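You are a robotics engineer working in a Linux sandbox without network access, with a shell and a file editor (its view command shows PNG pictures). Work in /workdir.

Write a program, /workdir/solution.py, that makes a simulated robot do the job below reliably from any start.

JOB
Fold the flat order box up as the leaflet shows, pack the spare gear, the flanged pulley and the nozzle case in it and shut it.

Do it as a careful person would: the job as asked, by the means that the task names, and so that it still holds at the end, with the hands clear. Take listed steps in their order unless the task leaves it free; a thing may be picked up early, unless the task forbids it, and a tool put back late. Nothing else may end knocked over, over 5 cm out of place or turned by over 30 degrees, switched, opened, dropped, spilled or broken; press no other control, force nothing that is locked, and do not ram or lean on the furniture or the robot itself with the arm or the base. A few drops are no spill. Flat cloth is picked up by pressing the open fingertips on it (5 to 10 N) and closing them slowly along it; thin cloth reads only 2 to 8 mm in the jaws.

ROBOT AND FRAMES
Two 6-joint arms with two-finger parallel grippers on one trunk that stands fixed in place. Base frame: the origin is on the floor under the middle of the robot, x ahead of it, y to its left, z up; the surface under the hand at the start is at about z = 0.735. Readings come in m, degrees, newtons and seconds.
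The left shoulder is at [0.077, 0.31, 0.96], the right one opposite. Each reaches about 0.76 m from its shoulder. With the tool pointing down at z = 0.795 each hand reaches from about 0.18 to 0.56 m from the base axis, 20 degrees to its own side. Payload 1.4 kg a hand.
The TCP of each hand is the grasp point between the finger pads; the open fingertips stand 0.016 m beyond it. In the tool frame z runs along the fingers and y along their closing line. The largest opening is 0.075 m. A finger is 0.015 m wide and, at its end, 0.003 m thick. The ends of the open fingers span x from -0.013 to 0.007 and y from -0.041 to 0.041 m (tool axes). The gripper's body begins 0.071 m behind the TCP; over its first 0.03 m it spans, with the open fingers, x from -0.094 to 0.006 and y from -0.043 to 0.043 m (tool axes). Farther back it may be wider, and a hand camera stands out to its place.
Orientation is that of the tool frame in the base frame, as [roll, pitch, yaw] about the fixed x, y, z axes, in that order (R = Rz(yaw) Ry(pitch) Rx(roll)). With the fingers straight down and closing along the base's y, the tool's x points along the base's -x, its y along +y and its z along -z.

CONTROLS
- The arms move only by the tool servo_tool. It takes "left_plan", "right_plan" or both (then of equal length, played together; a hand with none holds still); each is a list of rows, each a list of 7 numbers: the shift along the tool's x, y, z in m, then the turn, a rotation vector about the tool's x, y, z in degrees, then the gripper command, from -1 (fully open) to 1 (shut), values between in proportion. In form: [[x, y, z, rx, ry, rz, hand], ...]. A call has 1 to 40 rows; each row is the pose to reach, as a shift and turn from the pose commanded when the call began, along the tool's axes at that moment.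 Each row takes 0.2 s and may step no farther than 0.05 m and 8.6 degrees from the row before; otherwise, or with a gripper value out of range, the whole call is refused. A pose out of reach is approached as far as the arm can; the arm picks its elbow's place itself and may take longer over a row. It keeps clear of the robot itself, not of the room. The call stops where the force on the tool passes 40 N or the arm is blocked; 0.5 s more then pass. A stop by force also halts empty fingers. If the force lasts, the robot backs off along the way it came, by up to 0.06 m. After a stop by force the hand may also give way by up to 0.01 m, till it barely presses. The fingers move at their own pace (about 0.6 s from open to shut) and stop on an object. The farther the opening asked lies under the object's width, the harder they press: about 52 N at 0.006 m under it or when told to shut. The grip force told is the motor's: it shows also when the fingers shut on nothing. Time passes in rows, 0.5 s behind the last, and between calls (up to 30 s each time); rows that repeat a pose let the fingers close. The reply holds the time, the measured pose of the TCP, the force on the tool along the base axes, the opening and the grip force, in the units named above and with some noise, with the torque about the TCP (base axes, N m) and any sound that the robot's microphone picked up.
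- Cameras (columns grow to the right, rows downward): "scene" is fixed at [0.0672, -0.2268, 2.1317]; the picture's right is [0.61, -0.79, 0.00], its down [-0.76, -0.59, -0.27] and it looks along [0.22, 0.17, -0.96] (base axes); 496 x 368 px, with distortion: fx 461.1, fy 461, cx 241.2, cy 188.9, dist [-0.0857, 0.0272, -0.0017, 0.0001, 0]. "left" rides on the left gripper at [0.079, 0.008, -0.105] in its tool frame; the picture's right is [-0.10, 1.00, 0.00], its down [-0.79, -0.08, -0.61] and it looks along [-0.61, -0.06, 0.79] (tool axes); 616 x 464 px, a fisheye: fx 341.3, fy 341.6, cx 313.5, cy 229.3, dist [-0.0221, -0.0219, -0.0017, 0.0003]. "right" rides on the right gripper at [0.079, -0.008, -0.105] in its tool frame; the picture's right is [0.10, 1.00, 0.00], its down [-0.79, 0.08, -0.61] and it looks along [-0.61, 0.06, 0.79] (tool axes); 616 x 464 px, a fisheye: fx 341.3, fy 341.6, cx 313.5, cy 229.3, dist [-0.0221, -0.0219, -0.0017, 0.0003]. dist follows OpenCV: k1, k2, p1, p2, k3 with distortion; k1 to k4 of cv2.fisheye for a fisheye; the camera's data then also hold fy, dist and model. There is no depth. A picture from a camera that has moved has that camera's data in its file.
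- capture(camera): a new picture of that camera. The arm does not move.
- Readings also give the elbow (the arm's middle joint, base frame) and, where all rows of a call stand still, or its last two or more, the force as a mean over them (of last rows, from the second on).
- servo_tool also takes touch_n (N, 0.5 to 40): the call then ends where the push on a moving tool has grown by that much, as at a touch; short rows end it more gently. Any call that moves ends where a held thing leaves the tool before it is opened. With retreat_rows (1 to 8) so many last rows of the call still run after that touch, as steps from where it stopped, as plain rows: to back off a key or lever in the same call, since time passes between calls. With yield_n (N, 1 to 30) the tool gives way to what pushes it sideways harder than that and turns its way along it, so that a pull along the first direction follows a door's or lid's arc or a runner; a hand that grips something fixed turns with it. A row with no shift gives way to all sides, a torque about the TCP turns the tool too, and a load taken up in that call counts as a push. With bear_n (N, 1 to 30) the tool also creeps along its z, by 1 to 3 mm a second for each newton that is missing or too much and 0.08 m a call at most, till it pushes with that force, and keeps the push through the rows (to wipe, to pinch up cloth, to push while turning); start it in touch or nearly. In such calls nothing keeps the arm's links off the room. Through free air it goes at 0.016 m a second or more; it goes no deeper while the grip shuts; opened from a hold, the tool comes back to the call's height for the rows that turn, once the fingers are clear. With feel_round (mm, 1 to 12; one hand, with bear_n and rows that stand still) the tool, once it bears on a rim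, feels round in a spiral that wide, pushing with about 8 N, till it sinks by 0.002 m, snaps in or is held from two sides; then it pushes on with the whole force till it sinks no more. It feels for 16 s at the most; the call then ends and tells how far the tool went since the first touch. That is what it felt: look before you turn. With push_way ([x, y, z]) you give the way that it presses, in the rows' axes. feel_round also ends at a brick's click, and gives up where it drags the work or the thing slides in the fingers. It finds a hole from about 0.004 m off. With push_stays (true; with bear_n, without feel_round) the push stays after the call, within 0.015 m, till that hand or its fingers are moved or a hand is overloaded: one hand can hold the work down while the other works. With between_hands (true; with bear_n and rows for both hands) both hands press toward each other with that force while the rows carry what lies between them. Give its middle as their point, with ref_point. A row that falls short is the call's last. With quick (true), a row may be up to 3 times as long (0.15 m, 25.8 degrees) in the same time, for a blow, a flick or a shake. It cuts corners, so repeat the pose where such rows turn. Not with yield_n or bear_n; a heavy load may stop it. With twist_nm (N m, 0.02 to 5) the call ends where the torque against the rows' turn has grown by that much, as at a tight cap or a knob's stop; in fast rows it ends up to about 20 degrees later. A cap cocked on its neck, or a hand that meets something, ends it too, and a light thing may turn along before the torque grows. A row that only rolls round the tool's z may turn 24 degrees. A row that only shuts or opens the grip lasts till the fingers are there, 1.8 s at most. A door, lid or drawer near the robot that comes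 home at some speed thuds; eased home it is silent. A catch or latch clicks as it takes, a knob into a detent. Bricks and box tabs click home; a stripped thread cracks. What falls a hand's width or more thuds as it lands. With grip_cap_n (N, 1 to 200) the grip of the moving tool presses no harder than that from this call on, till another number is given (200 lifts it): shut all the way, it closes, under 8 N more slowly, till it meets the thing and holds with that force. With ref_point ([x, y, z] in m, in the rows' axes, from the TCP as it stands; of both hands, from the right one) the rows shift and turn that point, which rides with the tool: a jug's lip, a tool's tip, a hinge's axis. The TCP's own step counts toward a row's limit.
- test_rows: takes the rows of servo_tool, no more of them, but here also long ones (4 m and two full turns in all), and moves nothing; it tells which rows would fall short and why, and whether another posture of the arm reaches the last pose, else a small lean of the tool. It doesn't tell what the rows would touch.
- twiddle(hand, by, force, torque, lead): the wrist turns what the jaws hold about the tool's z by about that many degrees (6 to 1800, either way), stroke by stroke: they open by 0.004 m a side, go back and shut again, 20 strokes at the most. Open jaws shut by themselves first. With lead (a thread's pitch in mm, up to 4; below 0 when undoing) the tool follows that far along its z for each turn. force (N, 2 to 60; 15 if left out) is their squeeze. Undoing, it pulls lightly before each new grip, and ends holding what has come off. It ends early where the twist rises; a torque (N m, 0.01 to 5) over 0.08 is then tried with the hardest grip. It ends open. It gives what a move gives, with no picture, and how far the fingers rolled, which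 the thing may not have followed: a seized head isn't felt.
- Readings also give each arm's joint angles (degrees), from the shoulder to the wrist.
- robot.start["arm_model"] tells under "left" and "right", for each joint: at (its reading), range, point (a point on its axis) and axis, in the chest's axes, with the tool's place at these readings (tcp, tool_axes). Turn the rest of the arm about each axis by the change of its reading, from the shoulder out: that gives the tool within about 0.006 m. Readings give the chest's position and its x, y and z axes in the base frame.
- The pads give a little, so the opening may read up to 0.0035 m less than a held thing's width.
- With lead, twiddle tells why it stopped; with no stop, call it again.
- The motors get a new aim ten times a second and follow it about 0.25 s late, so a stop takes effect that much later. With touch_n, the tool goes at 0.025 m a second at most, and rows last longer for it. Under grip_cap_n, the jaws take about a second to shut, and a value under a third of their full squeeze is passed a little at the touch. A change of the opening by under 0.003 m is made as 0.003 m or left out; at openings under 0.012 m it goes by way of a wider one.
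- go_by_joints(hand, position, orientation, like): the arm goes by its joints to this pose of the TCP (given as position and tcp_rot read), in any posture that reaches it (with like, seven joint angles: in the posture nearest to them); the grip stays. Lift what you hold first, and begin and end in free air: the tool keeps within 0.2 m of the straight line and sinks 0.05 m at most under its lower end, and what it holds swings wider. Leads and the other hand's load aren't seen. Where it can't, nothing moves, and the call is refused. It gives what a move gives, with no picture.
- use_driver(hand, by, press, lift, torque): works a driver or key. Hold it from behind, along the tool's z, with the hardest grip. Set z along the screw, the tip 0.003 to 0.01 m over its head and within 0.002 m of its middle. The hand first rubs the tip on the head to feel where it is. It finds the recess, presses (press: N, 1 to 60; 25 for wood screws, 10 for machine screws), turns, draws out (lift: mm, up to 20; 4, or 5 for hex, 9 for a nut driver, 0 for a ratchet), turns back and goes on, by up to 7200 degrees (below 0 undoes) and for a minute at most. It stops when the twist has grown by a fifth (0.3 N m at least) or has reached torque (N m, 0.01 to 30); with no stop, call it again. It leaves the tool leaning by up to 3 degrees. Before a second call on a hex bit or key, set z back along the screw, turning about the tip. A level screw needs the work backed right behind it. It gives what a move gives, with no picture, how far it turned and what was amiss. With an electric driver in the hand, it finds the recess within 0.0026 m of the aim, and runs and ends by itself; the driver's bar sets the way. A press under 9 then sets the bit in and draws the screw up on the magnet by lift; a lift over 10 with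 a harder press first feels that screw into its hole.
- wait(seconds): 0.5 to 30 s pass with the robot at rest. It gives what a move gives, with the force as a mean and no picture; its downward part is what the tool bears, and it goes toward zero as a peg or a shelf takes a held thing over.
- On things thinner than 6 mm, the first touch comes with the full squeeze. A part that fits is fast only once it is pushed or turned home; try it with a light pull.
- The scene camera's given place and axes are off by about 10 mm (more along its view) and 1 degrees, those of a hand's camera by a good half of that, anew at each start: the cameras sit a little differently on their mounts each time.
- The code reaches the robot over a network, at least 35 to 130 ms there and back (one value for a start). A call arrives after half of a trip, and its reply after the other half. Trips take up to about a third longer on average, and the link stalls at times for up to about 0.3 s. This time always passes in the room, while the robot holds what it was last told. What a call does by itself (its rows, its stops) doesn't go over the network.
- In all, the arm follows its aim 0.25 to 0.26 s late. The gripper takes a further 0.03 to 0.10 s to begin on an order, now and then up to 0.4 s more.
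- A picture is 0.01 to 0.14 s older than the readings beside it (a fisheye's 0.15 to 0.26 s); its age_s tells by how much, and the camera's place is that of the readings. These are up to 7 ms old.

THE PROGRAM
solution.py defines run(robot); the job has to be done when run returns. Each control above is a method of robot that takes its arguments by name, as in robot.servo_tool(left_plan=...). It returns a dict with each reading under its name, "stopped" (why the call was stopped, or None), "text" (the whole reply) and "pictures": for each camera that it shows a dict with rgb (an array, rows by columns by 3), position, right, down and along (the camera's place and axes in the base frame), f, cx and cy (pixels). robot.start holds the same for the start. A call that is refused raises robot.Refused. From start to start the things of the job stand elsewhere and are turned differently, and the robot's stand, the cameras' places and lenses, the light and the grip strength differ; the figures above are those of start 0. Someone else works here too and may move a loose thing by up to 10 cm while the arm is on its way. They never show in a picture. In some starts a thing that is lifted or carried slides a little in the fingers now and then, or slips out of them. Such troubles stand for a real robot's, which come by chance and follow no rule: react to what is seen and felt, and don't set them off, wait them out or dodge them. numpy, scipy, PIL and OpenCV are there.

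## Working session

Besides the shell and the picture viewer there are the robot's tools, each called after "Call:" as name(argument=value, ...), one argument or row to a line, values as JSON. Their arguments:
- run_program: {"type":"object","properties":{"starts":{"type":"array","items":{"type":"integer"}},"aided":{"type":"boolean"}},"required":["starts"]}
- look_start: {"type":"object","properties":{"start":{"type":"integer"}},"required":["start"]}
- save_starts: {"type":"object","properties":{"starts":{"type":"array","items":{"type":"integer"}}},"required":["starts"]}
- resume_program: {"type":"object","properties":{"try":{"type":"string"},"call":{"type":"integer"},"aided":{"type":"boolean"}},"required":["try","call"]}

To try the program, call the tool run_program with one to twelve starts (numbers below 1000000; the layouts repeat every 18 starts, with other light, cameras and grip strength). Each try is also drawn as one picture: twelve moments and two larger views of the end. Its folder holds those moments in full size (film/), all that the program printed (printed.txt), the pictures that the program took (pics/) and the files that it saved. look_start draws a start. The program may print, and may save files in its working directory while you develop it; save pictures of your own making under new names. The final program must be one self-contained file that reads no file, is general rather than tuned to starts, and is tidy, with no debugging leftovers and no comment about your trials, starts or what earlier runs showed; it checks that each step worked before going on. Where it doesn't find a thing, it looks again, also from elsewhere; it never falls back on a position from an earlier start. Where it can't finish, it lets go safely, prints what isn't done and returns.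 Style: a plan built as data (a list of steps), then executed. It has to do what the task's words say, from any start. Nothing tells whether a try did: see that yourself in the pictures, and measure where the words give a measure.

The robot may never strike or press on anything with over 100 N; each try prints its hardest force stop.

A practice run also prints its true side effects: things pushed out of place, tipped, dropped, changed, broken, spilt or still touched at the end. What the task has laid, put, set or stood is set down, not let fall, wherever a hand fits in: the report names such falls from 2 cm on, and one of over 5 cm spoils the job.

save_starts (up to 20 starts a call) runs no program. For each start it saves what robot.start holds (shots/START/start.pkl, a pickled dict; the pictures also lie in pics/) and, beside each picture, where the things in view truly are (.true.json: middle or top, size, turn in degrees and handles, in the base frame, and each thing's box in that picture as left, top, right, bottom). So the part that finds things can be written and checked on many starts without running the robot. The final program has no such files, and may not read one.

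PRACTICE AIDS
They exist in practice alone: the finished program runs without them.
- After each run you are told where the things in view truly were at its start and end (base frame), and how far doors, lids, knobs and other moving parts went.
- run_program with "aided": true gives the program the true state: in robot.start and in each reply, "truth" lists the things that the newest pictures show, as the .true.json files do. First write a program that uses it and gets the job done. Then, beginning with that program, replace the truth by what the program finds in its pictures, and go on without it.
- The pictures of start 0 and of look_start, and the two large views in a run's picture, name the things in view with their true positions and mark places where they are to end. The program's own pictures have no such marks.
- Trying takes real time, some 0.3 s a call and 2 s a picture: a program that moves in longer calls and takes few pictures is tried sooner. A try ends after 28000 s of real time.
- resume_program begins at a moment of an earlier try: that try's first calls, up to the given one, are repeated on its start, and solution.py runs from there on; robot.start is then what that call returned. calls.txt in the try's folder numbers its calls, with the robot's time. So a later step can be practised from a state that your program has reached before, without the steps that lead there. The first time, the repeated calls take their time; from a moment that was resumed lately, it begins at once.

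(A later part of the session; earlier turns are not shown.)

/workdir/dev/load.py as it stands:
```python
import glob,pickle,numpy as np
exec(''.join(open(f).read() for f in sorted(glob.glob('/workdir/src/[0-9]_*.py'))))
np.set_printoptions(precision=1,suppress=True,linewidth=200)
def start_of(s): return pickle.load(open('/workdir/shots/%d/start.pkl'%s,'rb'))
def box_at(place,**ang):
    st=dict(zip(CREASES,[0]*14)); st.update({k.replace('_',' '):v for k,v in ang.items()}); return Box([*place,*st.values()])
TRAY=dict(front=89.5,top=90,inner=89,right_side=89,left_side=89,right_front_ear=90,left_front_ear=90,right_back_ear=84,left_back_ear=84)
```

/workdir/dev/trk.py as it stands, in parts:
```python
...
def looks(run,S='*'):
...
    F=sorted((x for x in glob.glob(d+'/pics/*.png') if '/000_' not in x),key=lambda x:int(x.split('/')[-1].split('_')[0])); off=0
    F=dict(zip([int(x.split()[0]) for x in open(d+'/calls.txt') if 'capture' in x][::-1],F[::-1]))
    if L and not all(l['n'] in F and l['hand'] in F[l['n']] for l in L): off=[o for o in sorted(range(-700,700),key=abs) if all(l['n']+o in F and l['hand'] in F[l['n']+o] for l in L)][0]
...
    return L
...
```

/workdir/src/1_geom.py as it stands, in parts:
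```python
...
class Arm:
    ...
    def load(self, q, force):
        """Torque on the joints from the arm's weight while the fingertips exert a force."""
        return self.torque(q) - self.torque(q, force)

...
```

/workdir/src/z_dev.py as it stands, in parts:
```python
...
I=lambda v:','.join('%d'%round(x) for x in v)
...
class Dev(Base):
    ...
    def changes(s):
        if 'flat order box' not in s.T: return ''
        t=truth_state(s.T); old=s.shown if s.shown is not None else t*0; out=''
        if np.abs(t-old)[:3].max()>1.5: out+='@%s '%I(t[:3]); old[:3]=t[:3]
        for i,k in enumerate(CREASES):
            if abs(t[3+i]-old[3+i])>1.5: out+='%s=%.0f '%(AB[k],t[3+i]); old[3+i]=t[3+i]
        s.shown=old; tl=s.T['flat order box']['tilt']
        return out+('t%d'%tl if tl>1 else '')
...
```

```bash
cd /workdir && cat src/5_plan.py; cat src/z_dev.py; cat b.py lg.py
```

```text
# ---------------------------------------------------------------- packing

def grasp_pose(foot, across, tilt):
    """Fingers round a part that stands on a point, closing along the heading across."""
    rot = attitude(across - 90, tilt)
    return Way(foot + Z * 0.009 + rot[:, 2] * (0.007 - sole(rot)) / -rot[2, 2], rot)


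def pack(job, name, spot):
    """Pick a part up with the left hand and set it down on a spot of the box's floor."""
    hand, part, height = job.left, PARTS[name], TABLE + 0.085
    job.park(job.right)
    job.release(hand)
    seen, oblong = job.find(name), part.length > 1.2 * part.width

    def goal(turned, tilt):
        return grasp_pose(job.box.at([*spot, CARD]), job.box.yaw + turned, tilt)

    def check_hold():
        if hand.gap < 0.012:
            raise Trouble('the %s is not in the fingers' % name)

    grips = seen.yaw + np.array([0, 180]) if oblong else heading(seen.foot - hand.arm.points[0]) + np.array([70, 90, 110])
    grip, tilt, turned = job.choose(
        hand, product(grips, range(0, 35, 5), (0, 180) if oblong else (160, 180, 200)),
        lambda grip, tilt, turned: [way.up(lift) for lift in (0, 0.08)
                                    for way in (grasp_pose(seen.foot, grip, tilt), goal(turned, tilt))],
        cost=lambda grip, tilt, turned: 0.1 * tilt + bool(turned % 180), enough=12)
    job.travel(hand, grasp_pose(seen.foot, grip, tilt).back(0.04).but(width=OPEN), height, settle=1)
    first, seen = seen, job.spot(hand, name)
    if seen is None or np.linalg.norm(seen.foot - first.foot) > 0.03:
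        raise Trouble('the %s has moved' % name)
    grip += oblong * wrap(2 * (seen.yaw - grip)) / 2
    job.move(hand, grasp_pose(seen.foot, grip, tilt).back(0.025), settle=1)
    job.move(hand, grasp_pose(seen.foot, grip, tilt).but(pace=0.008), Way(width=0, rows=4))
    check_hold()
    job.holds[hand] = 'part'
    job.travel(hand, goal(turned, tilt).back(0.075), height)
    check_hold()
    job.look(hand)
    job.move(hand, goal(turned, tilt).back(0.025), settle=2)
    job.move(hand, goal(turned, tilt).but(pace=0.006), Way(force=-3 * Z, rows=2))
    job.move(hand, Way(width=min(OPEN, hand.gap + 0.014), force=SLACK, rows=3))
    del job.holds[hand]
    job.move(hand, hand.way().back(0.03), hand.way().back(0.03).up(0.05).but(width=OPEN))
    job.expect()
    job.spot(hand, name)


# ---------------------------------------------------------------- the robot at work

VANTAGES = (0, 10, 0), (0, 15, 70), (0, 15, -70), (50, 25, -50), (-50, 25, 50), (0, 30, 0)
TABLE_SPOTS = np.array([(x, y, TABLE) for x in (0.42, 0.54) for y in (-0.36, -0.18, 0, 0.18, 0.36)])


class Job(Rig):
    """The arms, what they hold and what is known."""

    def __init__(self, robot):
        super().__init__(robot)
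        self.belief, self.holds, self.parts, self.locked = Belief(), {}, {}, False
        self.belief.reset(PLACE, [*self.right.tip[:2] / MM + [100, 0], 180], [100, 100, 100])
        self.earlier, self.pictures, self.gauged = self.belief.mean, dict(robot.start['pictures']), set()

    @property
    def box(self):
        return Box(self.belief.mean[BOX])

    def expect(self, angles=(), place=None, shift=2.5, loosen=()):
        """Note what a step should have brought about: {crease: (angle, spread)}, and the box's new place."""
        for name, (angle, spread) in dict(angles).items():
            self.belief.reset([ANGLE[name]], angle, spread)
        for name, spread in dict(loosen).items():
            self.belief.loosen(ANGLE[name], spread)
        if place is not None:
            self.belief.mean[BOX][:3] += self.box.offset(place)
        self.belief.loosen(BOX.start + np.arange(3), shift * np.array([1, 1, 0.5]))

    def choose(self, hand, options, poses, cost=lambda *option: 0, enough=20):
        """The option whose poses leave the arm the most room."""
        others = self.other(hand).arm.hull(self.other(hand).q)
        rooms = {option: min(enough, *(hand.arm.ease(way.tip, way.rot, others) for way in poses(*option)))
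                 for option in options}
        option = max(rooms, key=lambda option: rooms[option] + 3 * min(0, rooms[option] - 8) - cost(*option))
        room = rooms[option]
        self.chosen = room, option
        return option

    def near(self, hand, way, height=None, within=0.012):
        """Go to a pose near the work and look from there; follow the box if it lies a little elsewhere."""
        self.holds.pop(hand, None)
        for _ in range(3):
            before = self.box
            self.travel(hand, way, height or before.top() + 0.035)
            self.look(hand)
            spin = self.box.rot @ before.rot.T
            old, way = way, way.but(tip=self.box.origin + spin @ (way.tip - before.origin), rot=spin @ way.rot)
            if np.linalg.norm(way.tip - old.tip) < within:
                return
            if np.linalg.norm(self.box.origin - before.origin) > 0.03:
                break
        raise Trouble('the box has moved')

    def adopt(self, belief):
        self.belief = belief
        for hand in self.hands.values():
            hand.learn(belief.mean[ARM[hand.name]].copy())

    def capture(self, hand):
        """A new picture. The joints' play is unknown again, and the bent creases may have crept."""
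        self.pictures[hand.name] = self.robot.capture(camera=hand.name)['pictures'][hand.name]
        self.belief.reset(np.arange(BOX.stop)[ARM[hand.name]][PLAY], 0, ERROR_SPREAD[PLAY])
        for index in ANGLE.values():
            self.belief.loosen(index, 1 if abs(self.belief.mean[index]) > 8 else 0.1)
        return self.view(hand)

    def view(self, hand):
        return View(self.pictures[hand.name], hand, self.other(hand))

    def look(self, hand):
        """Bring what is known up to date with a picture."""
        fit = best_fit(self.capture(hand), self.belief, self.earlier)
        if fit.lines > 20:
            if fit.share < 0.7:
                raise Trouble('the box does not look as expected')
            self.adopt(fit.belief)

    def aimed(self, hand, point, rot, distance):
        """A pose that points at a point from a distance, or from farther off if the hand needs that to clear the box."""
        lowest = ((HAND[:, :3] @ rot.T)[:, 2] - HAND[:, 3]).min()
        rise = max(self.box.top(), Box(self.earlier[BOX]).top()) + 0.02 - lowest - point[2]
        return Way(point - rot[:, 2] * max(distance, rise / max(0.3, -rot[2, 2])), rot)

    def glance(self, hand, *creases):
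        """Look from a pose near by that shows the angles of some creases well."""
        view, middle = self.view(hand), self.box.middle(creases[0])
        rots = [turn(axis, lean) @ hand.rot for axis in (X, Y) for lean in (-40, -20, 20, 40)] + [hand.rot]
        ways = [self.aimed(hand, middle + [*shift, 0], rot, 0.07) for rot in rots if rot[2, 2] < -0.6
                for shift in product((-0.05, 0, 0.05), repeat=2)]
        ways = [way for way in ways if hand.arm.ease(way.tip, way.rot, view.balls + [0, 0, 0, 0.015]) > 10]
        if ways:
            self.travel(hand, min(ways, key=lambda way: doubt_left(view, self.belief, way, creases)
                                  + 0.002 * np.abs(hand.arm.posture(way.tip, way.rot) - hand.q).max()),
                        self.box.top() + 0.03)
        self.look(hand)

    def tour(self, hand, points, vantages, distance):
        """Take a hand to one pose after another from which its camera takes in points on the table."""
        self.park(self.other(hand))
        self.holds.pop(hand, None)
        for point, (aside, tilt, roll) in product(points, vantages):
            way = self.aimed(hand, point, attitude(heading(point - hand.arm.points[0]) + aside, tilt, roll), distance)
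            if hand.arm.ease(way.tip, way.rot, self.view(hand).balls) > 8:
                self.travel(hand, way.but(width=OPEN), way.tip[2])
                yield self.capture(hand)

    def survey(self, hand, swing):
        """Find the box from high above, wherever it lies."""
        spots = sorted(TABLE_SPOTS, key=lambda spot: np.linalg.norm(spot - self.box.origin))
        for view in self.tour(hand, [self.near_side(hand)] + spots[:4], VANTAGES[::5], 0.19):
            self.gauge(hand, view)
            found = search_box(view, self.belief, swing).belief.mean[PLACE]
            fit = best_fit(view, self.belief.but(PLACE, found, [20, 20, 6]), self.earlier)
            if self.belief.spread(PLACE).max() < 30:
                fit = max(fit, best_fit(view, self.belief, self.earlier), key=lambda new: new.score + 8 * (new is not fit))
            if fit.share > 0.78 and fit.lines > 50:
                return self.adopt(fit.belief)
        raise Trouble('the box is not to be seen')

    def near_side(self, hand):
        """The middle of the box's floor, or the point toward it where a hand still looks down with ease."""
        foot = np.r_[hand.arm.points[0][:2], TABLE]
        return foot + unit(self.box.origin - foot) * min(0.46, np.linalg.norm(self.box.origin - foot))

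    def gauge(self, hand, view):
        """Measure where a hand's fingertips lie for its camera, if that is still to be done."""
        belief = None if hand.name in self.gauged else see_fingertips(view, self.belief, hand.gap)
        if belief:
            self.gauged.add(hand.name)
            self.adopt(belief)

    def spot(self, hand, name):
        """Look for a part from where the hand is."""
        self.look(hand)
        self.parts[name] = see_part(self.view(hand), PARTS[name])
        return self.parts[name]

    def find(self, name):
        """Look for a part until it shows, beginning over the box or where the part was seen last."""
        last = self.parts.get(name) or see_part(self.view(self.left), PARTS[name])
        first = self.box.origin + Y * 0.22 if last is None else last.foot
        spots = sorted(TABLE_SPOTS, key=lambda spot: np.linalg.norm(spot - first))
        for view in self.tour(self.left, [first, self.box.origin] + spots, VANTAGES[::5], 0.14):
            self.parts[name] = see_part(view, PARTS[name])
            if self.parts[name]:
                return self.parts[name]
        raise Trouble('the %s is not to be seen' % name)

    def release(self, hand):
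        """Take a hand off what it holds."""
        held = self.holds.pop(hand, 'park')
        if held in ('wall', 'side'):
            self.move(hand, Way(width=0.036, force=SLACK, rows=4), hand.way().back(0.06))
        elif held != 'park':
            self.move(hand, Way(force=SLACK), hand.way().up(0.05))
        if held == 'side':
            angle = self.box.angle['right side']
            self.expect({'right side': (angle if angle > 82 else 0.3 * angle + 21, 10)}, shift=4)
            self.look(hand)
        elif held != 'park':
            self.expect()

    def park(self, hand):
        if self.holds.get(hand) != 'park':
            self.release(hand)
            self.travel(hand, PARKS[hand.name], TABLE + 0.1 if hand is self.left else self.box.top() + 0.035)
            self.holds[hand] = 'park'

    def let_go(self):
        """Whatever has happened, set down what is carried, open the fingers and draw both hands back."""
        for hand in self.hands.values():
            held = self.holds.pop(hand, None)
            if held == 'part' and hand.gap > 0.012:
                with suppress(Trouble):
                    self.move(hand, hand.way().up(TABLE + 0.008 - hand.tip[2]).but(pace=0.006), touch_n=6)
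            with suppress(Trouble):
                self.move(hand, Way(width=min(OPEN, hand.gap + 0.02), force=SLACK, rows=4))
            with suppress(Trouble):
                if hand.tip[2] < self.box.top() + 0.02:
                    self.move(hand, hand.way().back(0.04))
            with suppress(Trouble):
                self.move(hand, hand.above(hand.way(), self.box.top() + 0.04), grip_cap_n=200)
            with suppress(Trouble):
                self.rebase(hand)

    def recover(self, creases):
        """Let go and find out afresh how the box lies."""
        self.let_go()
        changed = [name for name, index in ANGLE.items() if abs(self.belief.mean - self.earlier)[index] > 5]
        self.expect(loosen={name: 10 for name in (*creases, *changed)})
        self.survey(self.right, 45)

    def bring(self, place):
        """See to it that the box lies at a place."""
        for _ in range(4):
            if place is None or np.all(np.abs(self.box.offset(place)) < [12, 12, 6]):
                return
            if self.box.angle['front'] > 80:
                carry_tray(self, place)
            elif self.box.angle['right side'] > 25:
                carry_blank(self, place)
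            else:
                slide_blank(self, place)
        raise Trouble('the box does not come to its place')


def find_box(job):
    """Find the flat box, and let each arm learn its errors by looking at it in several postures."""
    for hand in job.right, job.left:
        job.survey(hand, 180 if hand is job.right else 12)
        for view in job.tour(hand, [job.near_side(hand)], VANTAGES[1:5], 0.11):
            job.gauge(hand, view)
            fit = best_fit(view, job.belief, job.earlier)
            if fit.share > 0.78:
                job.adopt(fit.belief)


# ---------------------------------------------------------------- the plan

@dataclass
class Step:
    """What to do and where the box has to lie for it; the step is repeated until a measure is as large as wanted.

    When the tries are used up, the least measure still lets the work go on.
    """
    name: str
    place: tuple
    action: object
    args: tuple
    measure: object
    wanted: float = 1
    least: float = 1
    tries: int = 3


class Bend:
    """The summed angles of some creases, as a measure."""

    def __init__(self, *creases):
        self.creases = creases

    def __call__(self, job):
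        return sum(job.box.angle[name] for name in self.creases)


def packed(name):
    return lambda job: bool(job.parts.get(name)) and np.all(np.abs(job.box.local(job.parts[name].foot)[:2]) < [72, 58])


NEAR, ASKEW, SQUARE, WINGS, FACING = (462, -180), (440, -185, 140), (400, -156, 195), (450, -120, 133), (395, -100, 174)
MOST_MISHAPS = 7
HOLD_LEFT, HOLD_RIGHT = ((-60, -160, CARD), 50, 45), ((68, -160, CARD), 75, 48, 45)

PLAN = [
    Step('find the box', None, find_box, (), lambda job: len(job.gauged), 2, 2),
    Step('start the right side', NEAR, prise, ('right side',), Bend('right side'), 29, 25, 6),
    Step('start the left side', ASKEW, prise, ('left side',), Bend('left side'), 29, 20, 6),
    Step('fold the left side up', SQUARE, fold_side, ('left side',), Bend('left side'), 84, 78),
    Step('fold the right side up', SQUARE, fold_side, ('right side',), Bend('right side'), 84, 78),
    Step('fold the right front ear in', SQUARE, fold_ear, ('right front ear', 0, -1, 158, HOLD_LEFT),
         Bend('right front ear'), 77, 65),
    Step('fold the right back ear in', SQUARE, fold_ear, ('right back ear', 0, 1, 160, HOLD_LEFT),
         Bend('right back ear'), 81, 70),
    Step('fold the left back ear in', SQUARE, fold_ear, ('left back ear', -5, 1, 156, HOLD_LEFT),
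         Bend('left back ear'), 81, 70),
    Step('fold the left front ear in', SQUARE, fold_ear, ('left front ear', -7, -1, 152, HOLD_RIGHT),
         Bend('left front ear'), 75, 65),
    Step('start the inner wall', SQUARE, prise, ('top',), Bend('top', 'inner'), 9, 6, 4),
    Step('curl the inner wall up', SQUARE, curl_front, (), Bend('top', 'inner'), 48, 38),
    Step('lift the front wall', SQUARE, lift_front, (), Bend('front'), 27, 18),
    Step('roll the front wall over the ears', SQUARE, roll_front, (), Bend('top', 'inner'), 160, 150, 4),
    Step('press the tabs home', SQUARE, seat_tabs, (), lambda job: job.locked),
    Step('raise the back wall and the lid', SQUARE, raise_lid, (), Bend('back', 'lid'), 50, 45),
    Step('fold the right wing in', WINGS, fold_wing, ('right wing',), Bend('right wing'), 62, 55),
    Step('fold the left wing in', WINGS, fold_wing, ('left wing',), Bend('left wing'), 62, 55),
    Step('set the left wing', WINGS, nip_wing, ('left wing',), Bend('left wing'), 88, 80),
    Step('set the right wing', WINGS, nip_wing, ('right wing',), Bend('right wing'), 88, 80),
    Step('fold the flap', FACING, fold_flap, (), Bend('flap'), 44, 30),
    Step('pack the spare gear', FACING, pack, ('spare gear', (42, 27)), packed('spare gear'), tries=5),
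    Step('pack the flanged pulley', FACING, pack, ('flanged pulley', (-42, 27)), packed('flanged pulley'), tries=5),
    Step('pack the nozzle case', FACING, pack, ('nozzle case', (0, -24)), packed('nozzle case'), tries=5),
    Step('stand the back wall up', FACING, set_back, (), Bend('back'), 41, 30, 2),
    Step('shut the lid', FACING, shut_lid, (), Bend('back', 'lid'), 166, 166, 4),
    Step('press the lid home', None, press_lid, (), Bend('back', 'lid'), 177, 172),
]


def perform(job, step):
    """Try a step until it has worked. After a mishap, first find out afresh how things lie."""
    job.earlier, tries, mishaps, lost = job.belief.mean.copy(), 0, 0, False
    while mishaps < MOST_MISHAPS and (lost or step.measure(job) < step.wanted and tries < step.tries):
        try:
            if lost:
                job.recover(getattr(step.measure, 'creases', ()))
            else:
                job.bring(step.place)
                step.action(job, *step.args)
                tries += 1
            lost = False
        except Trouble:
            mishaps, lost = mishaps + 1, True
    return not lost and step.measure(job) >= step.least


def work(job, plan):
    """Do the steps in their order, and take the hands clear; returns the steps that are not done."""
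    undone = list(dropwhile(lambda step: perform(job, step), plan))
    if undone:
        job.let_go()
    for hand in job.left, job.right:
        with suppress(Trouble):
            job.park(hand)
    return undone


def run(robot):
    undone = work(Job(robot), PLAN)
    print('Not done: %s.' % '; '.join(step.name for step in undone) if undone else 'The box is packed and shut.')


# ================================================================ development harness
import pickle,time,traceback
np.set_printoptions(precision=1,suppress=True,linewidth=200)
NAMES={'front':'front wall','top':'wall top','inner':'inner wall','back':'back wall','flap':'lid flap','right wing':'right lid wing','left wing':'left lid wing'}
AB=dict(zip(CREASES,'f t i b l fl rs rfe rbe rw ls lfe lbe lw'.split()))
def truth_state(T):
    n=lambda k:'flat order box '+NAMES.get(k,k); b=T['flat order box']
    return np.r_[np.array(b['centre'][:2])*1e3,b['yaw']%360,[T[n(k)]['now'] if n(k) in T else 0 for k in CREASES]]
def fresh_truth(T,seen):
    t=truth_state(T); ok=np.r_[['flat order box' in seen]*3,['flat order box '+NAMES.get(k,k) in seen for k in CREASES]]
    P=[(k,m,np.array(T['flat order box '+NAMES.get(k,k)]['centre'])) for k,m in(('lid',(0,195.4,1.5)),('flap',(0,285.9,1.5)),('right wing',(106.3,195.3,1.5)),('left wing',(-106.3,195.3,1.5))) if 'flat order box '+NAMES.get(k,k) in seen]
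    if P and max(p[2][2] for p in P)>0.75:
        from scipy.optimize import least_squares
        t0=t.copy(); t0[6]=t[6] if ok[6] else min(t[6],33) if t[7]<60 else 88
        def res(x):
            u=t.copy(); u[6:8]=x; b=Box(u); return np.r_[np.concatenate([(b.at(m,k)-c)*1e3 for k,m,c in P]),(x-t0[6:8])*np.where(ok[6:8],0.5,0.1)]
        t[6:8]=least_squares(res,t0[6:8]).x; ok[6]=ok[7]=True
    return t,ok
I=lambda v:','.join('%d'%round(x) for x in v)
OPT=dict(dry=False,resume=None,verbose=False,stop=None)
class Count:
    def __init__(s,r): s.r=r; s.n=0; s.start=r.start; s.Refused=r.Refused
    def __getattr__(s,k):
        def f(**a):
            s.n+=1; r=getattr(s.r,k)(**a)
            if k=='capture' and JOB: JOB[0].note(r); JOB[0].shot=s.n
            return r
        return f
Base=Job; LAST=[]
Trouble.__init__=lambda s,m: LAST.append(m)
class Dev(Base):
    def __init__(s,robot):
        s.T={}; s.seen=[]; s.looks=[]; s.index=0; s.shown=None; s.shot=0
        if not OPT['resume']: Base.__init__(s,robot); s.note(robot.start); return
        d,H,bel,holds,robot.n=pickle.loads(OPT['resume']); s.locked=d['index']>13; s.__dict__.update(d); s.robot=robot; s.reply=robot.start; s.hands={}; s.looks=[]; s.parts={k:v and Sighting(*v) for k,v in s._parts.items()}
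        for h in HANDS:
            x=s.hands[h]=Hand.__new__(Hand); x.__dict__.update(H[h][0]); x.arm=Arm.__new__(Arm); x.arm.__dict__.update(H[h][1])
        s.left,s.right=s.hands['left'],s.hands['right']; s.belief=Belief(); s.belief.__dict__.update(bel); s.holds={s.hands[h]:v for h,v in holds.items()}
        s.call('wait',seconds=0.5)
        s.pictures={h:robot.capture(camera=h)['pictures'][h] for h in HANDS}; s.gauged=set(s.gauged)
    def mark(s,name):
        d={k:v for k,v in s.__dict__.items() if k not in('robot','hands','left','right','belief','holds','reply','looks','last','pictures','parts')}; d['parts']={}; d['_parts']={k:v and (v.foot,v.yaw) for k,v in s.parts.items()}
        H={h:({k:v for k,v in x.__dict__.items() if k!='arm'},x.arm.__dict__) for h,x in s.hands.items()}
        pickle.dump((d,H,s.belief.__dict__,{h.name:v for h,v in s.holds.items()},s.robot.n),open('ck_%s.pkl'%name,'wb'))
    def note(s,r):
        t=r.get('truth')
        if t:
            if isinstance(t,dict): t=t.get('things',t)
            s.seen=[x['name'] for x in t]
            for x in t: s.T[x['name']]=x
    def call(s,control,**k):
        Base.call(s,control,**k); r=s.reply; s.note(r)
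        odd=[l for l in r['text'].split('\n') if not l.startswith(('left_','right_','chest','time','left joints','right joints','stops so far'))]
        if odd: say('   !!',' | '.join(odd)[:200])
    def changes(s):
        if 'flat order box' not in s.T: return ''
        t=truth_state(s.T); old=s.shown if s.shown is not None else t*0; out=''
        if np.abs(t-old)[:3].max()>1.5: out+='@%s '%I(t[:3]); old[:3]=t[:3]
        for i,k in enumerate(CREASES):
            if abs(t[3+i]-old[3+i])>1.5: out+='%s=%.0f '%(AB[k],t[3+i]); old[3+i]=t[3+i]
        s.shown=old; tl=s.T['flat order box']['tilt']
        return out+('t%d'%tl if tl>1 else '')
    def send(s,plans,**kw):
        try: Base.send(s,plans,**kw)
        finally:
            if OPT['verbose']:
                for h in plans:
                    t=h.pose()[0]; b=s.box; say('    ',h.name[0],I(b.local(t)),'e',I(b.rot.T@(h.tip-t)*1e3),'F',I(b.rot.T@h.push()),'w%.0f'%(h.gap*1e3),s.changes())
    def choose(s,hand,*a,**k):
        o=Base.choose(s,hand,*a,**k); (OPT['dry'] or OPT['verbose'] or s.chosen[0]<3) and say('   #',hand.name,'%.0f'%s.chosen[0],I(o)); return o
    def recover(s,creases):
        say('  RECOVER',LAST[-1:],s.changes()); Base.recover(s,creases)
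JOB=[]
_best,_part,_search=best_fit,see_part,search_box
def best_fit(view,belief,earlier):
    fit=_best(view,belief,earlier); s=JOB[0]; hand='left' if view.arm is s.left.arm else 'right'
    s.looks.append(dict(hand=hand,step=s.index,q={h:x.q for h,x in s.hands.items()},force={h:x.force for h,x in s.hands.items()},gap={h:x.gap for h,x in s.hands.items()},mean=belief.mean.copy(),cov=np.float32(belief.cov),earlier=earlier,after=fit.belief.mean.copy(),T=dict(s.T),seen=s.seen,n=s.shot))
    m=fit.belief.mean[BOX]; sp=fit.belief.spread(BOX); out=' '.join('%s~%.0f'%(AB[k],m[3+i])+('(%.0f)'%sp[3+i] if sp[3+i]>2.5 else '') for i,k in enumerate(CREASES) if belief.spread(ANGLE[k])>3.5 or abs(m[3+i]-belief.mean[ANGLE[k]])>3)
    if 'flat order box' in s.T:
        t,ok=fresh_truth(s.T,s.seen); d=m-t; d[2]=wrap(d[2]); out+=' | '+s.changes()+' | E '+I(d[:3])+' '+' '.join('%s%+.0f'%(AB[k],d[3+i]) for i,k in enumerate(CREASES) if ok[3+i] and abs(d[3+i])>3)
    else: out+=' @'+I(m[:3])
    OPT['dry'] or say('  %s%d n%d .%d'%(hand[0],s.shot,fit.lines,fit.share*100),out); return fit
def see_part(view,part):
    r=_part(view,part); s=JOB[0]; name=[k for k in PARTS if PARTS[k] is part][0]; t=s.T.get(name)
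    OPT['dry'] or say('  part',name[-6:],r and I(np.r_[r.foot*1e3,r.yaw%180]),t and I(np.r_[np.array(t['centre'][:2])*1e3,t['foot_top_z'][0]*1e3,t['yaw']%180,t['tilt']])); return r
LOG=open('log.txt','w')
def say(*a): print(*a,file=LOG,flush=True)
plain=perform
def perform(job,step):
    job.index=PLAN.index(step); job.mark('%02d'%job.index); say('%02d %s (call %d, %ds)'%(job.index,step.name,job.robot.n,job.reply['time']),job.changes())
    if job.index==OPT['stop']: raise Trouble('stop')
    return plain(job,step)
def run(robot):
    JOB.clear(); job=Dev(Count(robot)); JOB.append(job)
    try:
        say('LEFT',[s.name for s in work(job,PLAN[job.index:])][:1],job.changes())
    except Exception as e:
        say('TROUBLE',LAST[-1] if isinstance(e,Trouble) else ' '.join(l.strip() for l in traceback.format_exc().split('\n') if l.strip(' ~^'))[-420:],job.changes()); OPT['dry'] or robot.capture(camera='scene')
    pickle.dump(job.looks,open('looks.pkl','wb'))
# b.py [key=value ...] [resume=RUN:START:STEP] : build solution.py for development; "final" builds the plain program
import sys,glob,pickle
src=''.join(open(f).read() for f in sorted(glob.glob('/workdir/src/[0-9]_*.py')))
if sys.argv[1:]!=['final']:
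    src+=open('/workdir/src/z_dev.py').read(); o={}
    for a in sys.argv[1:]:
        k,v=a.split('=',1)
        if k=='resume':
            r,s,m=v.split(':'); f=glob.glob('/workdir/runs/%03d_start%s/ck_%s.pkl'%(int(r),s or '*',m))[0]; o[k]=open(f,'rb').read(); print(f.split('/')[-2],'call',pickle.loads(o[k])[-1])
        elif k=='extra': src+=open(v).read()
        else: o[k]=eval(v)
    src+='OPT.update(%r)\n'%o
open('/workdir/solution.py','w').write(src)
# lg.py RUN [START] [from-step[:to]] : compact log; without a step only tries, troubles and errors
import sys,glob,re
for d in sorted(glob.glob('/workdir/runs/%03d_start%s'%(int(sys.argv[1]),sys.argv[2] if len(sys.argv)>2 else '*'))):
    L=open(d+'/log.txt').read().split('\n')
    if len(sys.argv)>3:
        a,_,b=sys.argv[3].partition(':'); on=False
        for l in L:
            if l[:2].isdigit(): on=int(a)<=int(l[:2])<=int(b or a)
            if on: print(re.sub(r'(\s*\|)+',' |',l.strip())[:170])
        continue
    out=d.split('start')[-1]+':'
    for l in L:
        if l[:2].isdigit(): out+=' [%s]'%l[:2].lstrip('0')
        elif l.startswith(('LEFT','TROUBLE','  RECOVER')): out+=' <%s>'%l.strip()[:150 if l[0]=='T' else 70]
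        elif re.match(r'  [lr]\d',l):
            v=re.findall(r'(\w+)~(-?\d+)',l.split('|')[0]); out+=''.join(' '+a+b for a,b in v[:3])+(',' if v else '')
            e=[x for x in re.findall(r' ([a-z]+[-+]\d+)',l.split('| E')[-1]) if '| E' in l and int(re.search(r'\d+',x).group())>6]
            if e: out+=' !%s:%s'%(l.split()[0],''.join(e))
            sh=int(l.split()[2][1:])
            if sh<78 and int(l.split()[1][1:])>20: out+=' ?%s.%d'%(l.split()[0],sh)
    print(out)
```

```bash
cd /workdir && python3 lg.py 89 22 0:2 | cut -c1-200; ls runs/089_start22; sed -n 40,70p runs/089_start22/calls.txt | cut -c1-220
```

```text
00 find the box (call 0, 0s) @455,-156,155
r3 n176 .91 | E 13,9,0
r5 n197 .91 | E 11,7,1
r7 n165 .94 | E 9,9,1
r9 n171 .93 | E 9,8,1
r11 n190 .93 | E 9,9,1
l14 n173 .90 | E -19,-10,-1
l14 n173 .91 | E 1,5,1
l16 n191 .90 | E 1,6,1
l18 n200 .92 | E 1,8,1
l20 n151 .85 | E 1,7,1
l22 n143 .89 | E 1,8,1
01 start the right side (call 22, 57s)
r25 n188 .91 | E 1,8,1
r28 n201 .94 | @459,-181,154 | E 1,8,1
r30 n137 .87 | E 1,9,1
r39 n153 .90 rs~21 | @457,-180,154 rs=21 | E 1,9,0
r41 n147 .88 | E 1,9,1
r48 n156 .91 rs~36 | @455,-179,154 rs=36 | E 2,9,0
02 start the left side (call 48, 123s)
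r50 n150 .86 | E 2,9,0
r58 n133 .91 rs~35 | @444,-197,140 | E 1,9,1
r60 n112 .91 | E 3,8,1
!! stopped in row 1 (right hand): the force on the tool passed its limit at 40 N (the readings are from after the stop); the commanded pose is now the measured one
RECOVER ['a move was stopped: stopped in row 1 (right hand): the force on the tool passed its limit at 40 N (the readings are from after the stop); the commanded pose is 
RECOVER ['the right hand cannot reach [0.53, -0.255, 0.832]']
RECOVER ['the right hand cannot reach [0.527, -0.255, 0.822]']
RECOVER ['the right hand cannot reach [0.52, -0.256, 0.812]']
RECOVER ['the right hand cannot reach [0.517, -0.256, 0.812]']
RECOVER ['the right hand cannot reach [0.516, -0.256, 0.812]']
LEFT ['start the left side']

calls.txt
ck_00.pkl
ck_01.pkl
ck_02.pkl
film
film.png
log.txt
looks.pkl
pics
printed.txt
solution.py
40 104.4 s servo_tool
41 104.5 s capture
42 106.3 s servo_tool
43 108.9 s servo_tool
44 115.1 s servo_tool
45 117.7 s servo_tool
46 120.4 s servo_tool
47 123.3 s servo_tool
48 123.3 s capture
49 129.5 s servo_tool
50 129.5 s capture
51 130.8 s servo_tool
52 131.6 s servo_tool
53 135.0 s servo_tool
54 137.5 s servo_tool
55 138.3 s servo_tool
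56 139.1 s servo_tool
57 141.6 s servo_tool
58 141.7 s capture
59 147.1 s servo_tool
60 147.2 s capture
61 148.6 s servo_tool
62 149.3 s servo_tool
63 150.1 s servo_tool
64 152.7 s servo_tool
65 154.4 s servo_tool
66 155.8 s servo_tool
67 156.5 s servo_tool
68 157.3 s go_by_joints
69 159.3 s servo_tool
70 160.3 s servo_tool
```

```bash
cd /workdir && python3 lg.py 89 23 9:12 | cut -c1-200
```

```text
09 start the inner wall (call 189, 470s)
r193 n120 .94 | E -12,-2,-1
r201 n153 .91 t~-0 | E -12,-2,-1
r203 n123 .94 | E -12,-2,-1
r212 n151 .86 t~5 | t=8 | E -12,-3,-1
r214 n126 .94 | E -12,-2,-1
r221 n150 .83 t~7 | t=10 | E -13,-3,0 t-4 rbe-3
r223 n128 .91 | E -13,-2,0 t-3 rbe-3
r232 n150 .87 t~10 | @419,-156,195 t=13 i=2 | E -13,-2,-1 t-3 rbe-3
10 curl the inner wall up (call 232, 564s)
r234 n125 .90 | E -13,-2,-1
l237 n144 .92 | E -13,-3,-1
l242 n159 .91 t~61 | t=61 i=4 | E -13,-3,-1
11 lift the front wall (call 242, 589s)
l244 n159 .94 | E -13,-2,-1
l249 n141 .95 f~42 t~44 | f=42 t=44 i=2 rs=84 ls=82 | E -14,-4,-1 ls+3
12 roll the front wall over the ears (call 249, 605s)
l251 n112 .90 | E -13,-3,-1
l268 n130 .90 f~50 t~62(4) i~114(3) rfe~91 lfe~90 | f=52 t=47 i=33 rs=88 rfe=85 ls=88 lfe=86 | E -14,-5,-1 t+15 i+81 rfe+6 lfe+4
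```

```bash
cd /workdir && sed -n '/^12 /,$p' runs/089_start23/log.txt | cut -c1-220; python3 - <<'E'
import pickle,numpy as np
L=pickle.load(open('/workdir/runs/089_start22/looks.pkl','rb'))
for l in L[-3:]: print(l['n'],l['q']['right'].round(1))
E
cat runs/089_start22/printed.txt | tail -20 | cut -c1-300
```

```text
12 roll the front wall over the ears (call 249, 605s) 
  l251 n112 .90  |  | E -13,-3,-1 
  l268 n130 .90 f~50 t~62(4) i~114(3) rfe~91 lfe~90 | f=52 t=47 i=33 rs=88 rfe=85 ls=88 lfe=86  | E -14,-5,-1 t+15 i+81 rfe+6 lfe+4
13 press the tabs home (call 268, 634s) 
  l272 n125 .66 t~43(3) | f=47  | E -14,-3,-1 t-4 i+81 rfe+6 lfe+5
  RECOVER ['the box does not look as expected'] 
  r281 n191 .92 t~55(4) i~115(4) | @419,-152,194 f=43 t=41 i=30  | E -15,0,0 f+6 t+14 i+85 rfe+6 lfe+5
  r281 n192 .91 t~55(4) i~115(4) |  | E -15,-1,0 f+6 t+14 i+85 rfe+6 lfe+5
  l284 n121 .87 f~45 t~40(3) i~109(3) |  | E -14,-2,0 i+79 rfe+7 lfe+5
  l290 n118 .74  | f=18 rfe=78 lfe=78  | E -16,2,0 f+24 i+80 rfe+12 lfe+12
  l297 n122 .81  | @411,-151,196 f=16 rfe=77  | E -15,5,-1 f+26 i+80 rfe+14 lfe+11
LEFT ['press the tabs home'] @407,-150,197 
50 [ 51.4  30.3 116.1  28.6 122.7 -14.4]
58 [ 58.   41.6  99.1  50.1 134.7  11.4]
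60 [  8.2  70.8  40.9  72.6  91.4 -42.6]
```

View /workdir/runs/089_start22/film.png

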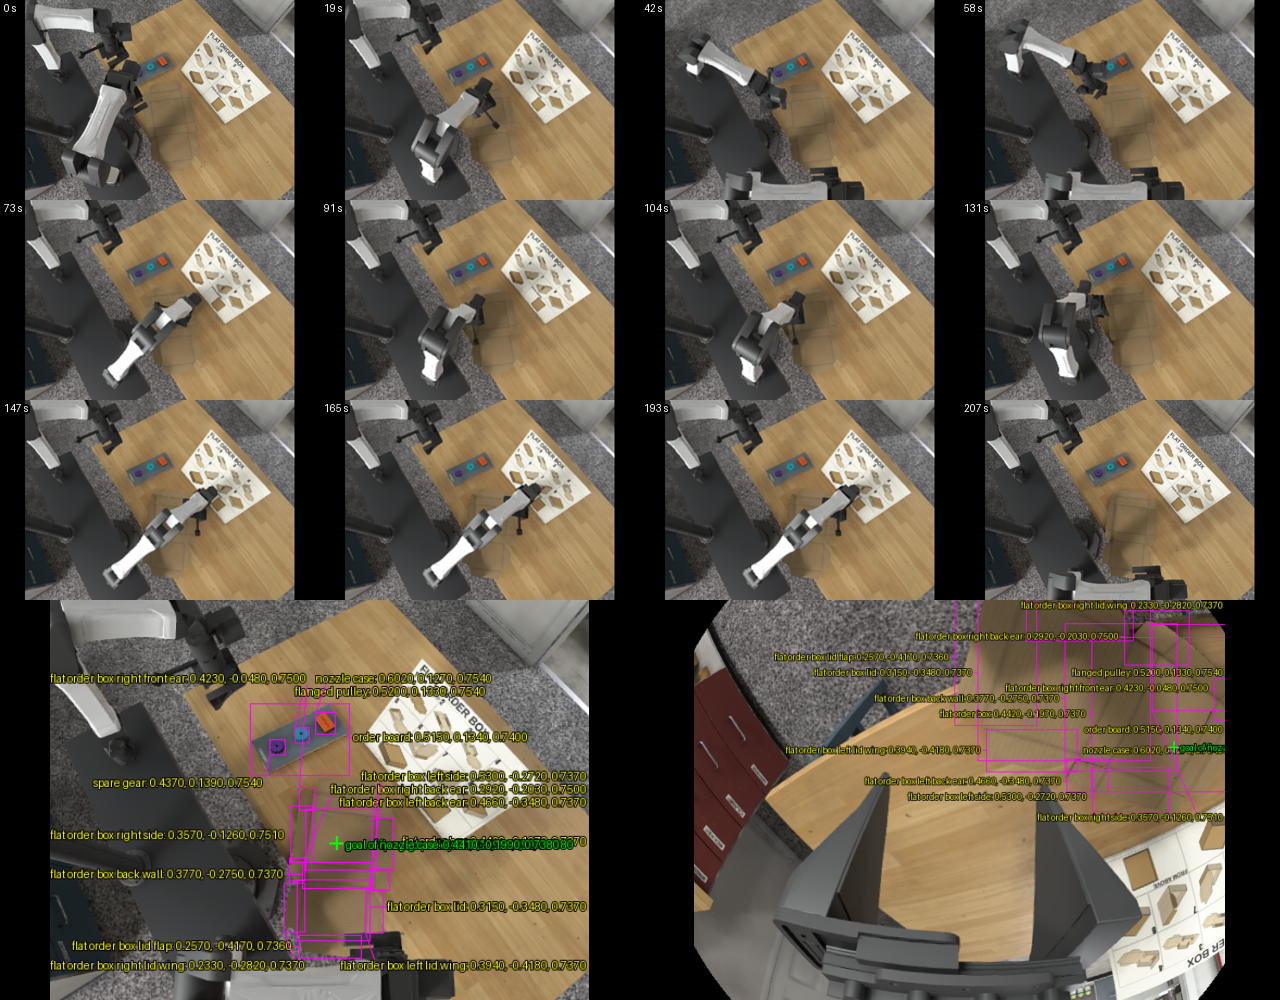

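```bash
cd /workdir && cat /tmp/t5.py | head -40; python3 /tmp/t5.py 89/23/251 89/23/268 89/23/281
```

```text
exec(open('/workdir/dev/trk.py').read())
ims=[]; K=1.5 if len(sys.argv)<=5 else 1
for a in sys.argv[1:]:
    run,S,n=a.split('/'); l=[l for l in looks(int(run),S) if l['n']==int(n)][0]; v=view_of(l); ims.append(overlay(v,l['after'],a,k=K))
montage(ims,2 if K>1 else 3)Traceback (most recent call last):
  File "/tmp/t5.py", line 4, in <module>
    run,S,n=a.split('/'); l=[l for l in looks(int(run),S) if l['n']==int(n)][0]; v=view_of(l); ims.append(overlay(v,l['after'],a,k=K))
                                                                                   ~~~~~~~^^^
  File "<string>", line 20, in view_of
  File "<string>", line 10, in arms
  File "<string>", line 4, in start_of
FileNotFoundError: [Errno 2] No such file or directory: '/workdir/shots/23/start.pkl'
```

Call:
save_starts(
  starts=[20,21,22,23],
)

```text
shots/20: start.pkl, pics/000_scene.true.json, pics/000_right.true.json, pics/000_left.true.json
shots/21: start.pkl, pics/000_scene.true.json, pics/000_right.true.json, pics/000_left.true.json
shots/22: start.pkl, pics/000_scene.true.json, pics/000_right.true.json, pics/000_left.true.json
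shots/23: start.pkl, pics/000_scene.true.json, pics/000_right.true.json, pics/000_left.true.json
```

```bash
cd /workdir && cat dev/trk.py
```

```text
# offline tracker harness
exec(open('/workdir/dev/load.py').read())
import json,sys,time,types
_z=open('/workdir/src/z_dev.py').read(); exec(_z[_z.index('NAMES='):_z.index('OPT=')])
def picture(f):
    p=json.load(open(f[:-4]+'.json')); p=dict(p); p['rgb']=cv2.imread(f)[...,::-1].copy()
    p.setdefault('fy',p['f']); return p
_S={}
def arms(S):
    if S not in _S: _S[S]=start_of(S)
    return {h:Arm(_S[S],h) for h in HANDS}
def looks(run,S='*'):
    d=glob.glob('/workdir/runs/%03d_start%s'%(run,S))[0]; S=int(d.split('start')[-1]); L=pickle.load(open(d+'/looks.pkl','rb'))
    F=sorted((x for x in glob.glob(d+'/pics/*.png') if '/000_' not in x),key=lambda x:int(x.split('/')[-1].split('_')[0])); off=0
    F=dict(zip([int(x.split()[0]) for x in open(d+'/calls.txt') if 'capture' in x][::-1],F[::-1]))
    if L and not all(l['n'] in F and l['hand'] in F[l['n']] for l in L): off=[o for o in sorted(range(-700,700),key=abs) if all(l['n']+o in F and l['hand'] in F[l['n']+o] for l in L)][0]
    for l in L: l['file']=F[l['n']+off]; l['S']=S; l['name']='%d/%d/%d'%(run,S,l['n'])
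    return L
def view_of(l,mean=None,A=None):
    A=A or arms(l['S']); mean=l['mean'] if mean is None else mean; H={}
    for h in HANDS: A[h].errors=mean[ARM[h]]; H[h]=types.SimpleNamespace(name=h,arm=A[h],q=l['q'][h],force=l['force'][h],gap=l['gap'][h])
    return View(picture(l['file']),H[l['hand']],H['left' if l['hand']=='right' else 'right'])
def overlay(v,state,text='',k=1,raw=False):
    im=(255*np.clip(v.picture['rgb'][...,::-1]/np.percentile(v.picture['rgb'][v.free],75)*0.6,0,1)**0.8).astype(np.uint8); im[~v.free]=im[~v.free]*0.6+[60,0,0]
    im=cv2.resize(im,None,fx=k,fy=k,interpolation=cv2.INTER_CUBIC); L=v.lines(Box(state[BOX]),*v.lens(state[v.errors]))
    if len(L.weight) and not raw:
        c,al,st=L.centre,L.along,L.streak; m,g=v.marks(L); no=np.hypot(0.8,0.5*L.scale); tot=(np.exp(g-0.5*(m/no[:,None])**2)/(2.5*no[:,None])).sum(1)+0.3
        for c,a,s,t in zip(c,al,st,tot):
            P=lambda x:np.int32(((x+.5)*k-.5)*16).tolist()
            cv2.line(im,P(c-a*.6),P(c+a*.6),((255,255,0) if s else (0,255,0)) if t>1 else (0,0,255),1,cv2.LINE_AA,4)
    im=im[::-1,::-1].copy(); cv2.putText(im,text,(5,im.shape[0]-8),0,0.6,(0,255,255),2); return im
def montage(ims,cols=3,name='m0.png'):
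    while len(ims)%cols: ims.append(ims[0]*0)
    m=np.vstack([np.hstack(ims[i:i+cols]) for i in range(0,len(ims),cols)]); s=min(1,1850/m.shape[1],1400/m.shape[0])
    cv2.imwrite('/workdir/'+name,cv2.resize(m,None,fx=s,fy=s,interpolation=cv2.INTER_AREA))
def cal_belief(l):
    b=Belief(); b.mean=l['mean'].copy(); b.cov=l['cov'].copy(); n=2*len(ERROR_MEAN); b.cov[:n]=0; b.cov[:,:n]=0
    sp=ERROR_SPREAD*0.15; sp[PLAY]=ERROR_SPREAD[PLAY]; b.cov[:n,:n]=np.diag(np.r_[sp,sp]**2); return b
def report(l,fit,pre=''):
    t,ok=fresh_truth(l['T'],l['seen']); d=fit.belief.mean[BOX]-t; d[2]=wrap(d[2]); sp=fit.belief.spread(BOX)
    bad=' '.join('%s%+.0f(%.0f)'%(AB[k],d[3+i],sp[3+i]) for i,k in enumerate(CREASES) if ok[3+i] and abs(d[3+i])>2.5)
    return '%s%s s%d n%d %.2f %4.0f | %s %s'%(pre,l['name'],l['step'],fit.lines,fit.share,fit.score,'%.0f %.0f %.1f'%tuple(d[:3]),bad)
```

```bash
cd /workdir && python3 /tmp/t5.py 89/23/251 89/23/268 89/23/272 89/23/281
```

```text
(no output)
```

View /workdir/m0.png

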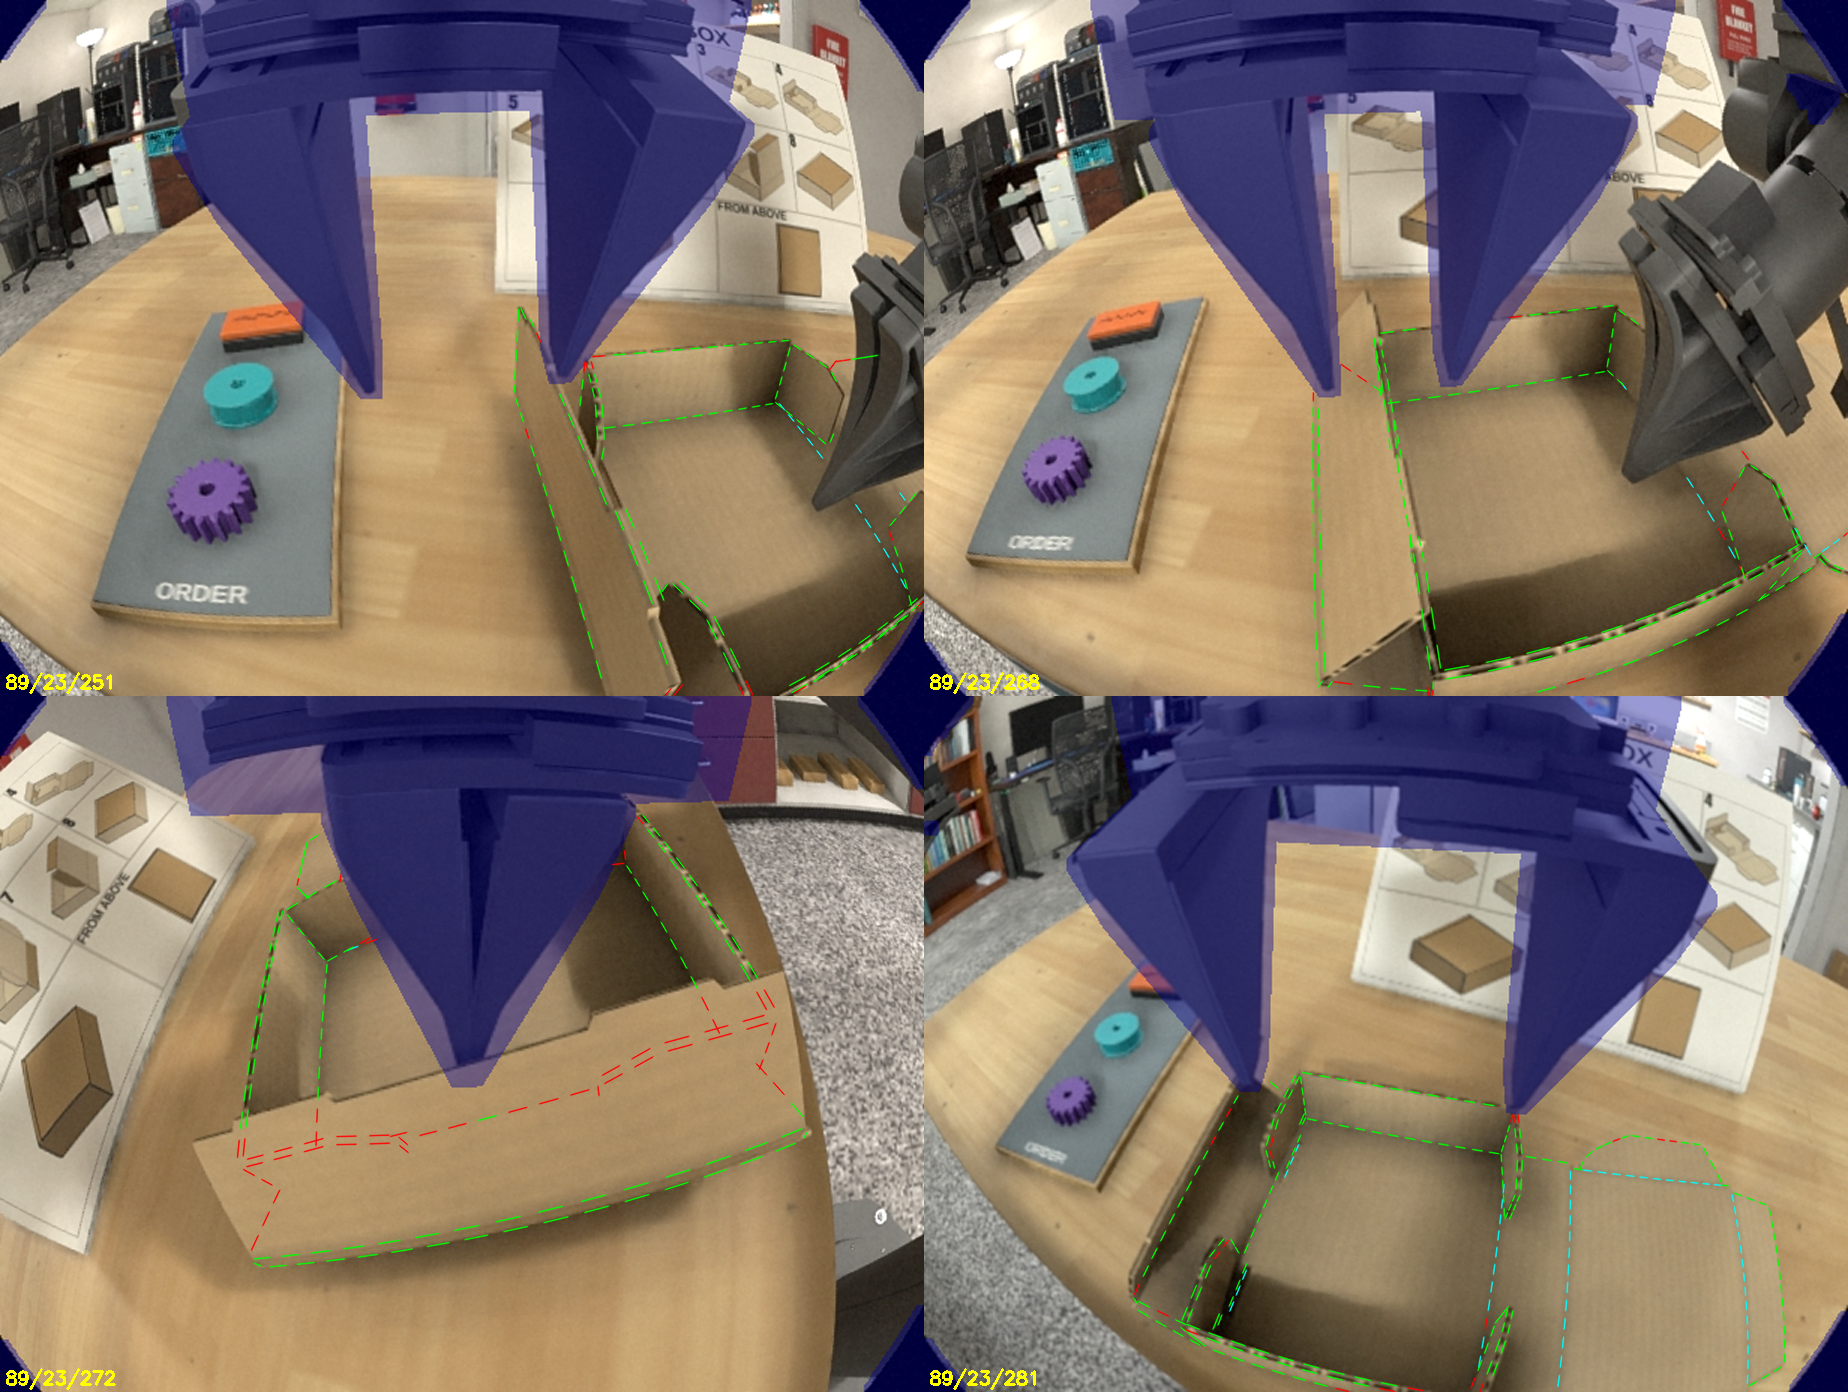

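```bash
cd /workdir && python3 - <<'E'
s=open('src/z_dev.py').read()
s=s.replace("'w%.0f'%(h.gap*1e3),s.changes())","'R',I(s.reply[h.name+'_ft_force']),'w%.0f'%(h.gap*1e3),s.changes())")
open('src/z_dev.py','w').write(s)
E
python3 b.py verbose=1 stop=3 resume=89:22:02
```

```text
089_start22 call 48
```

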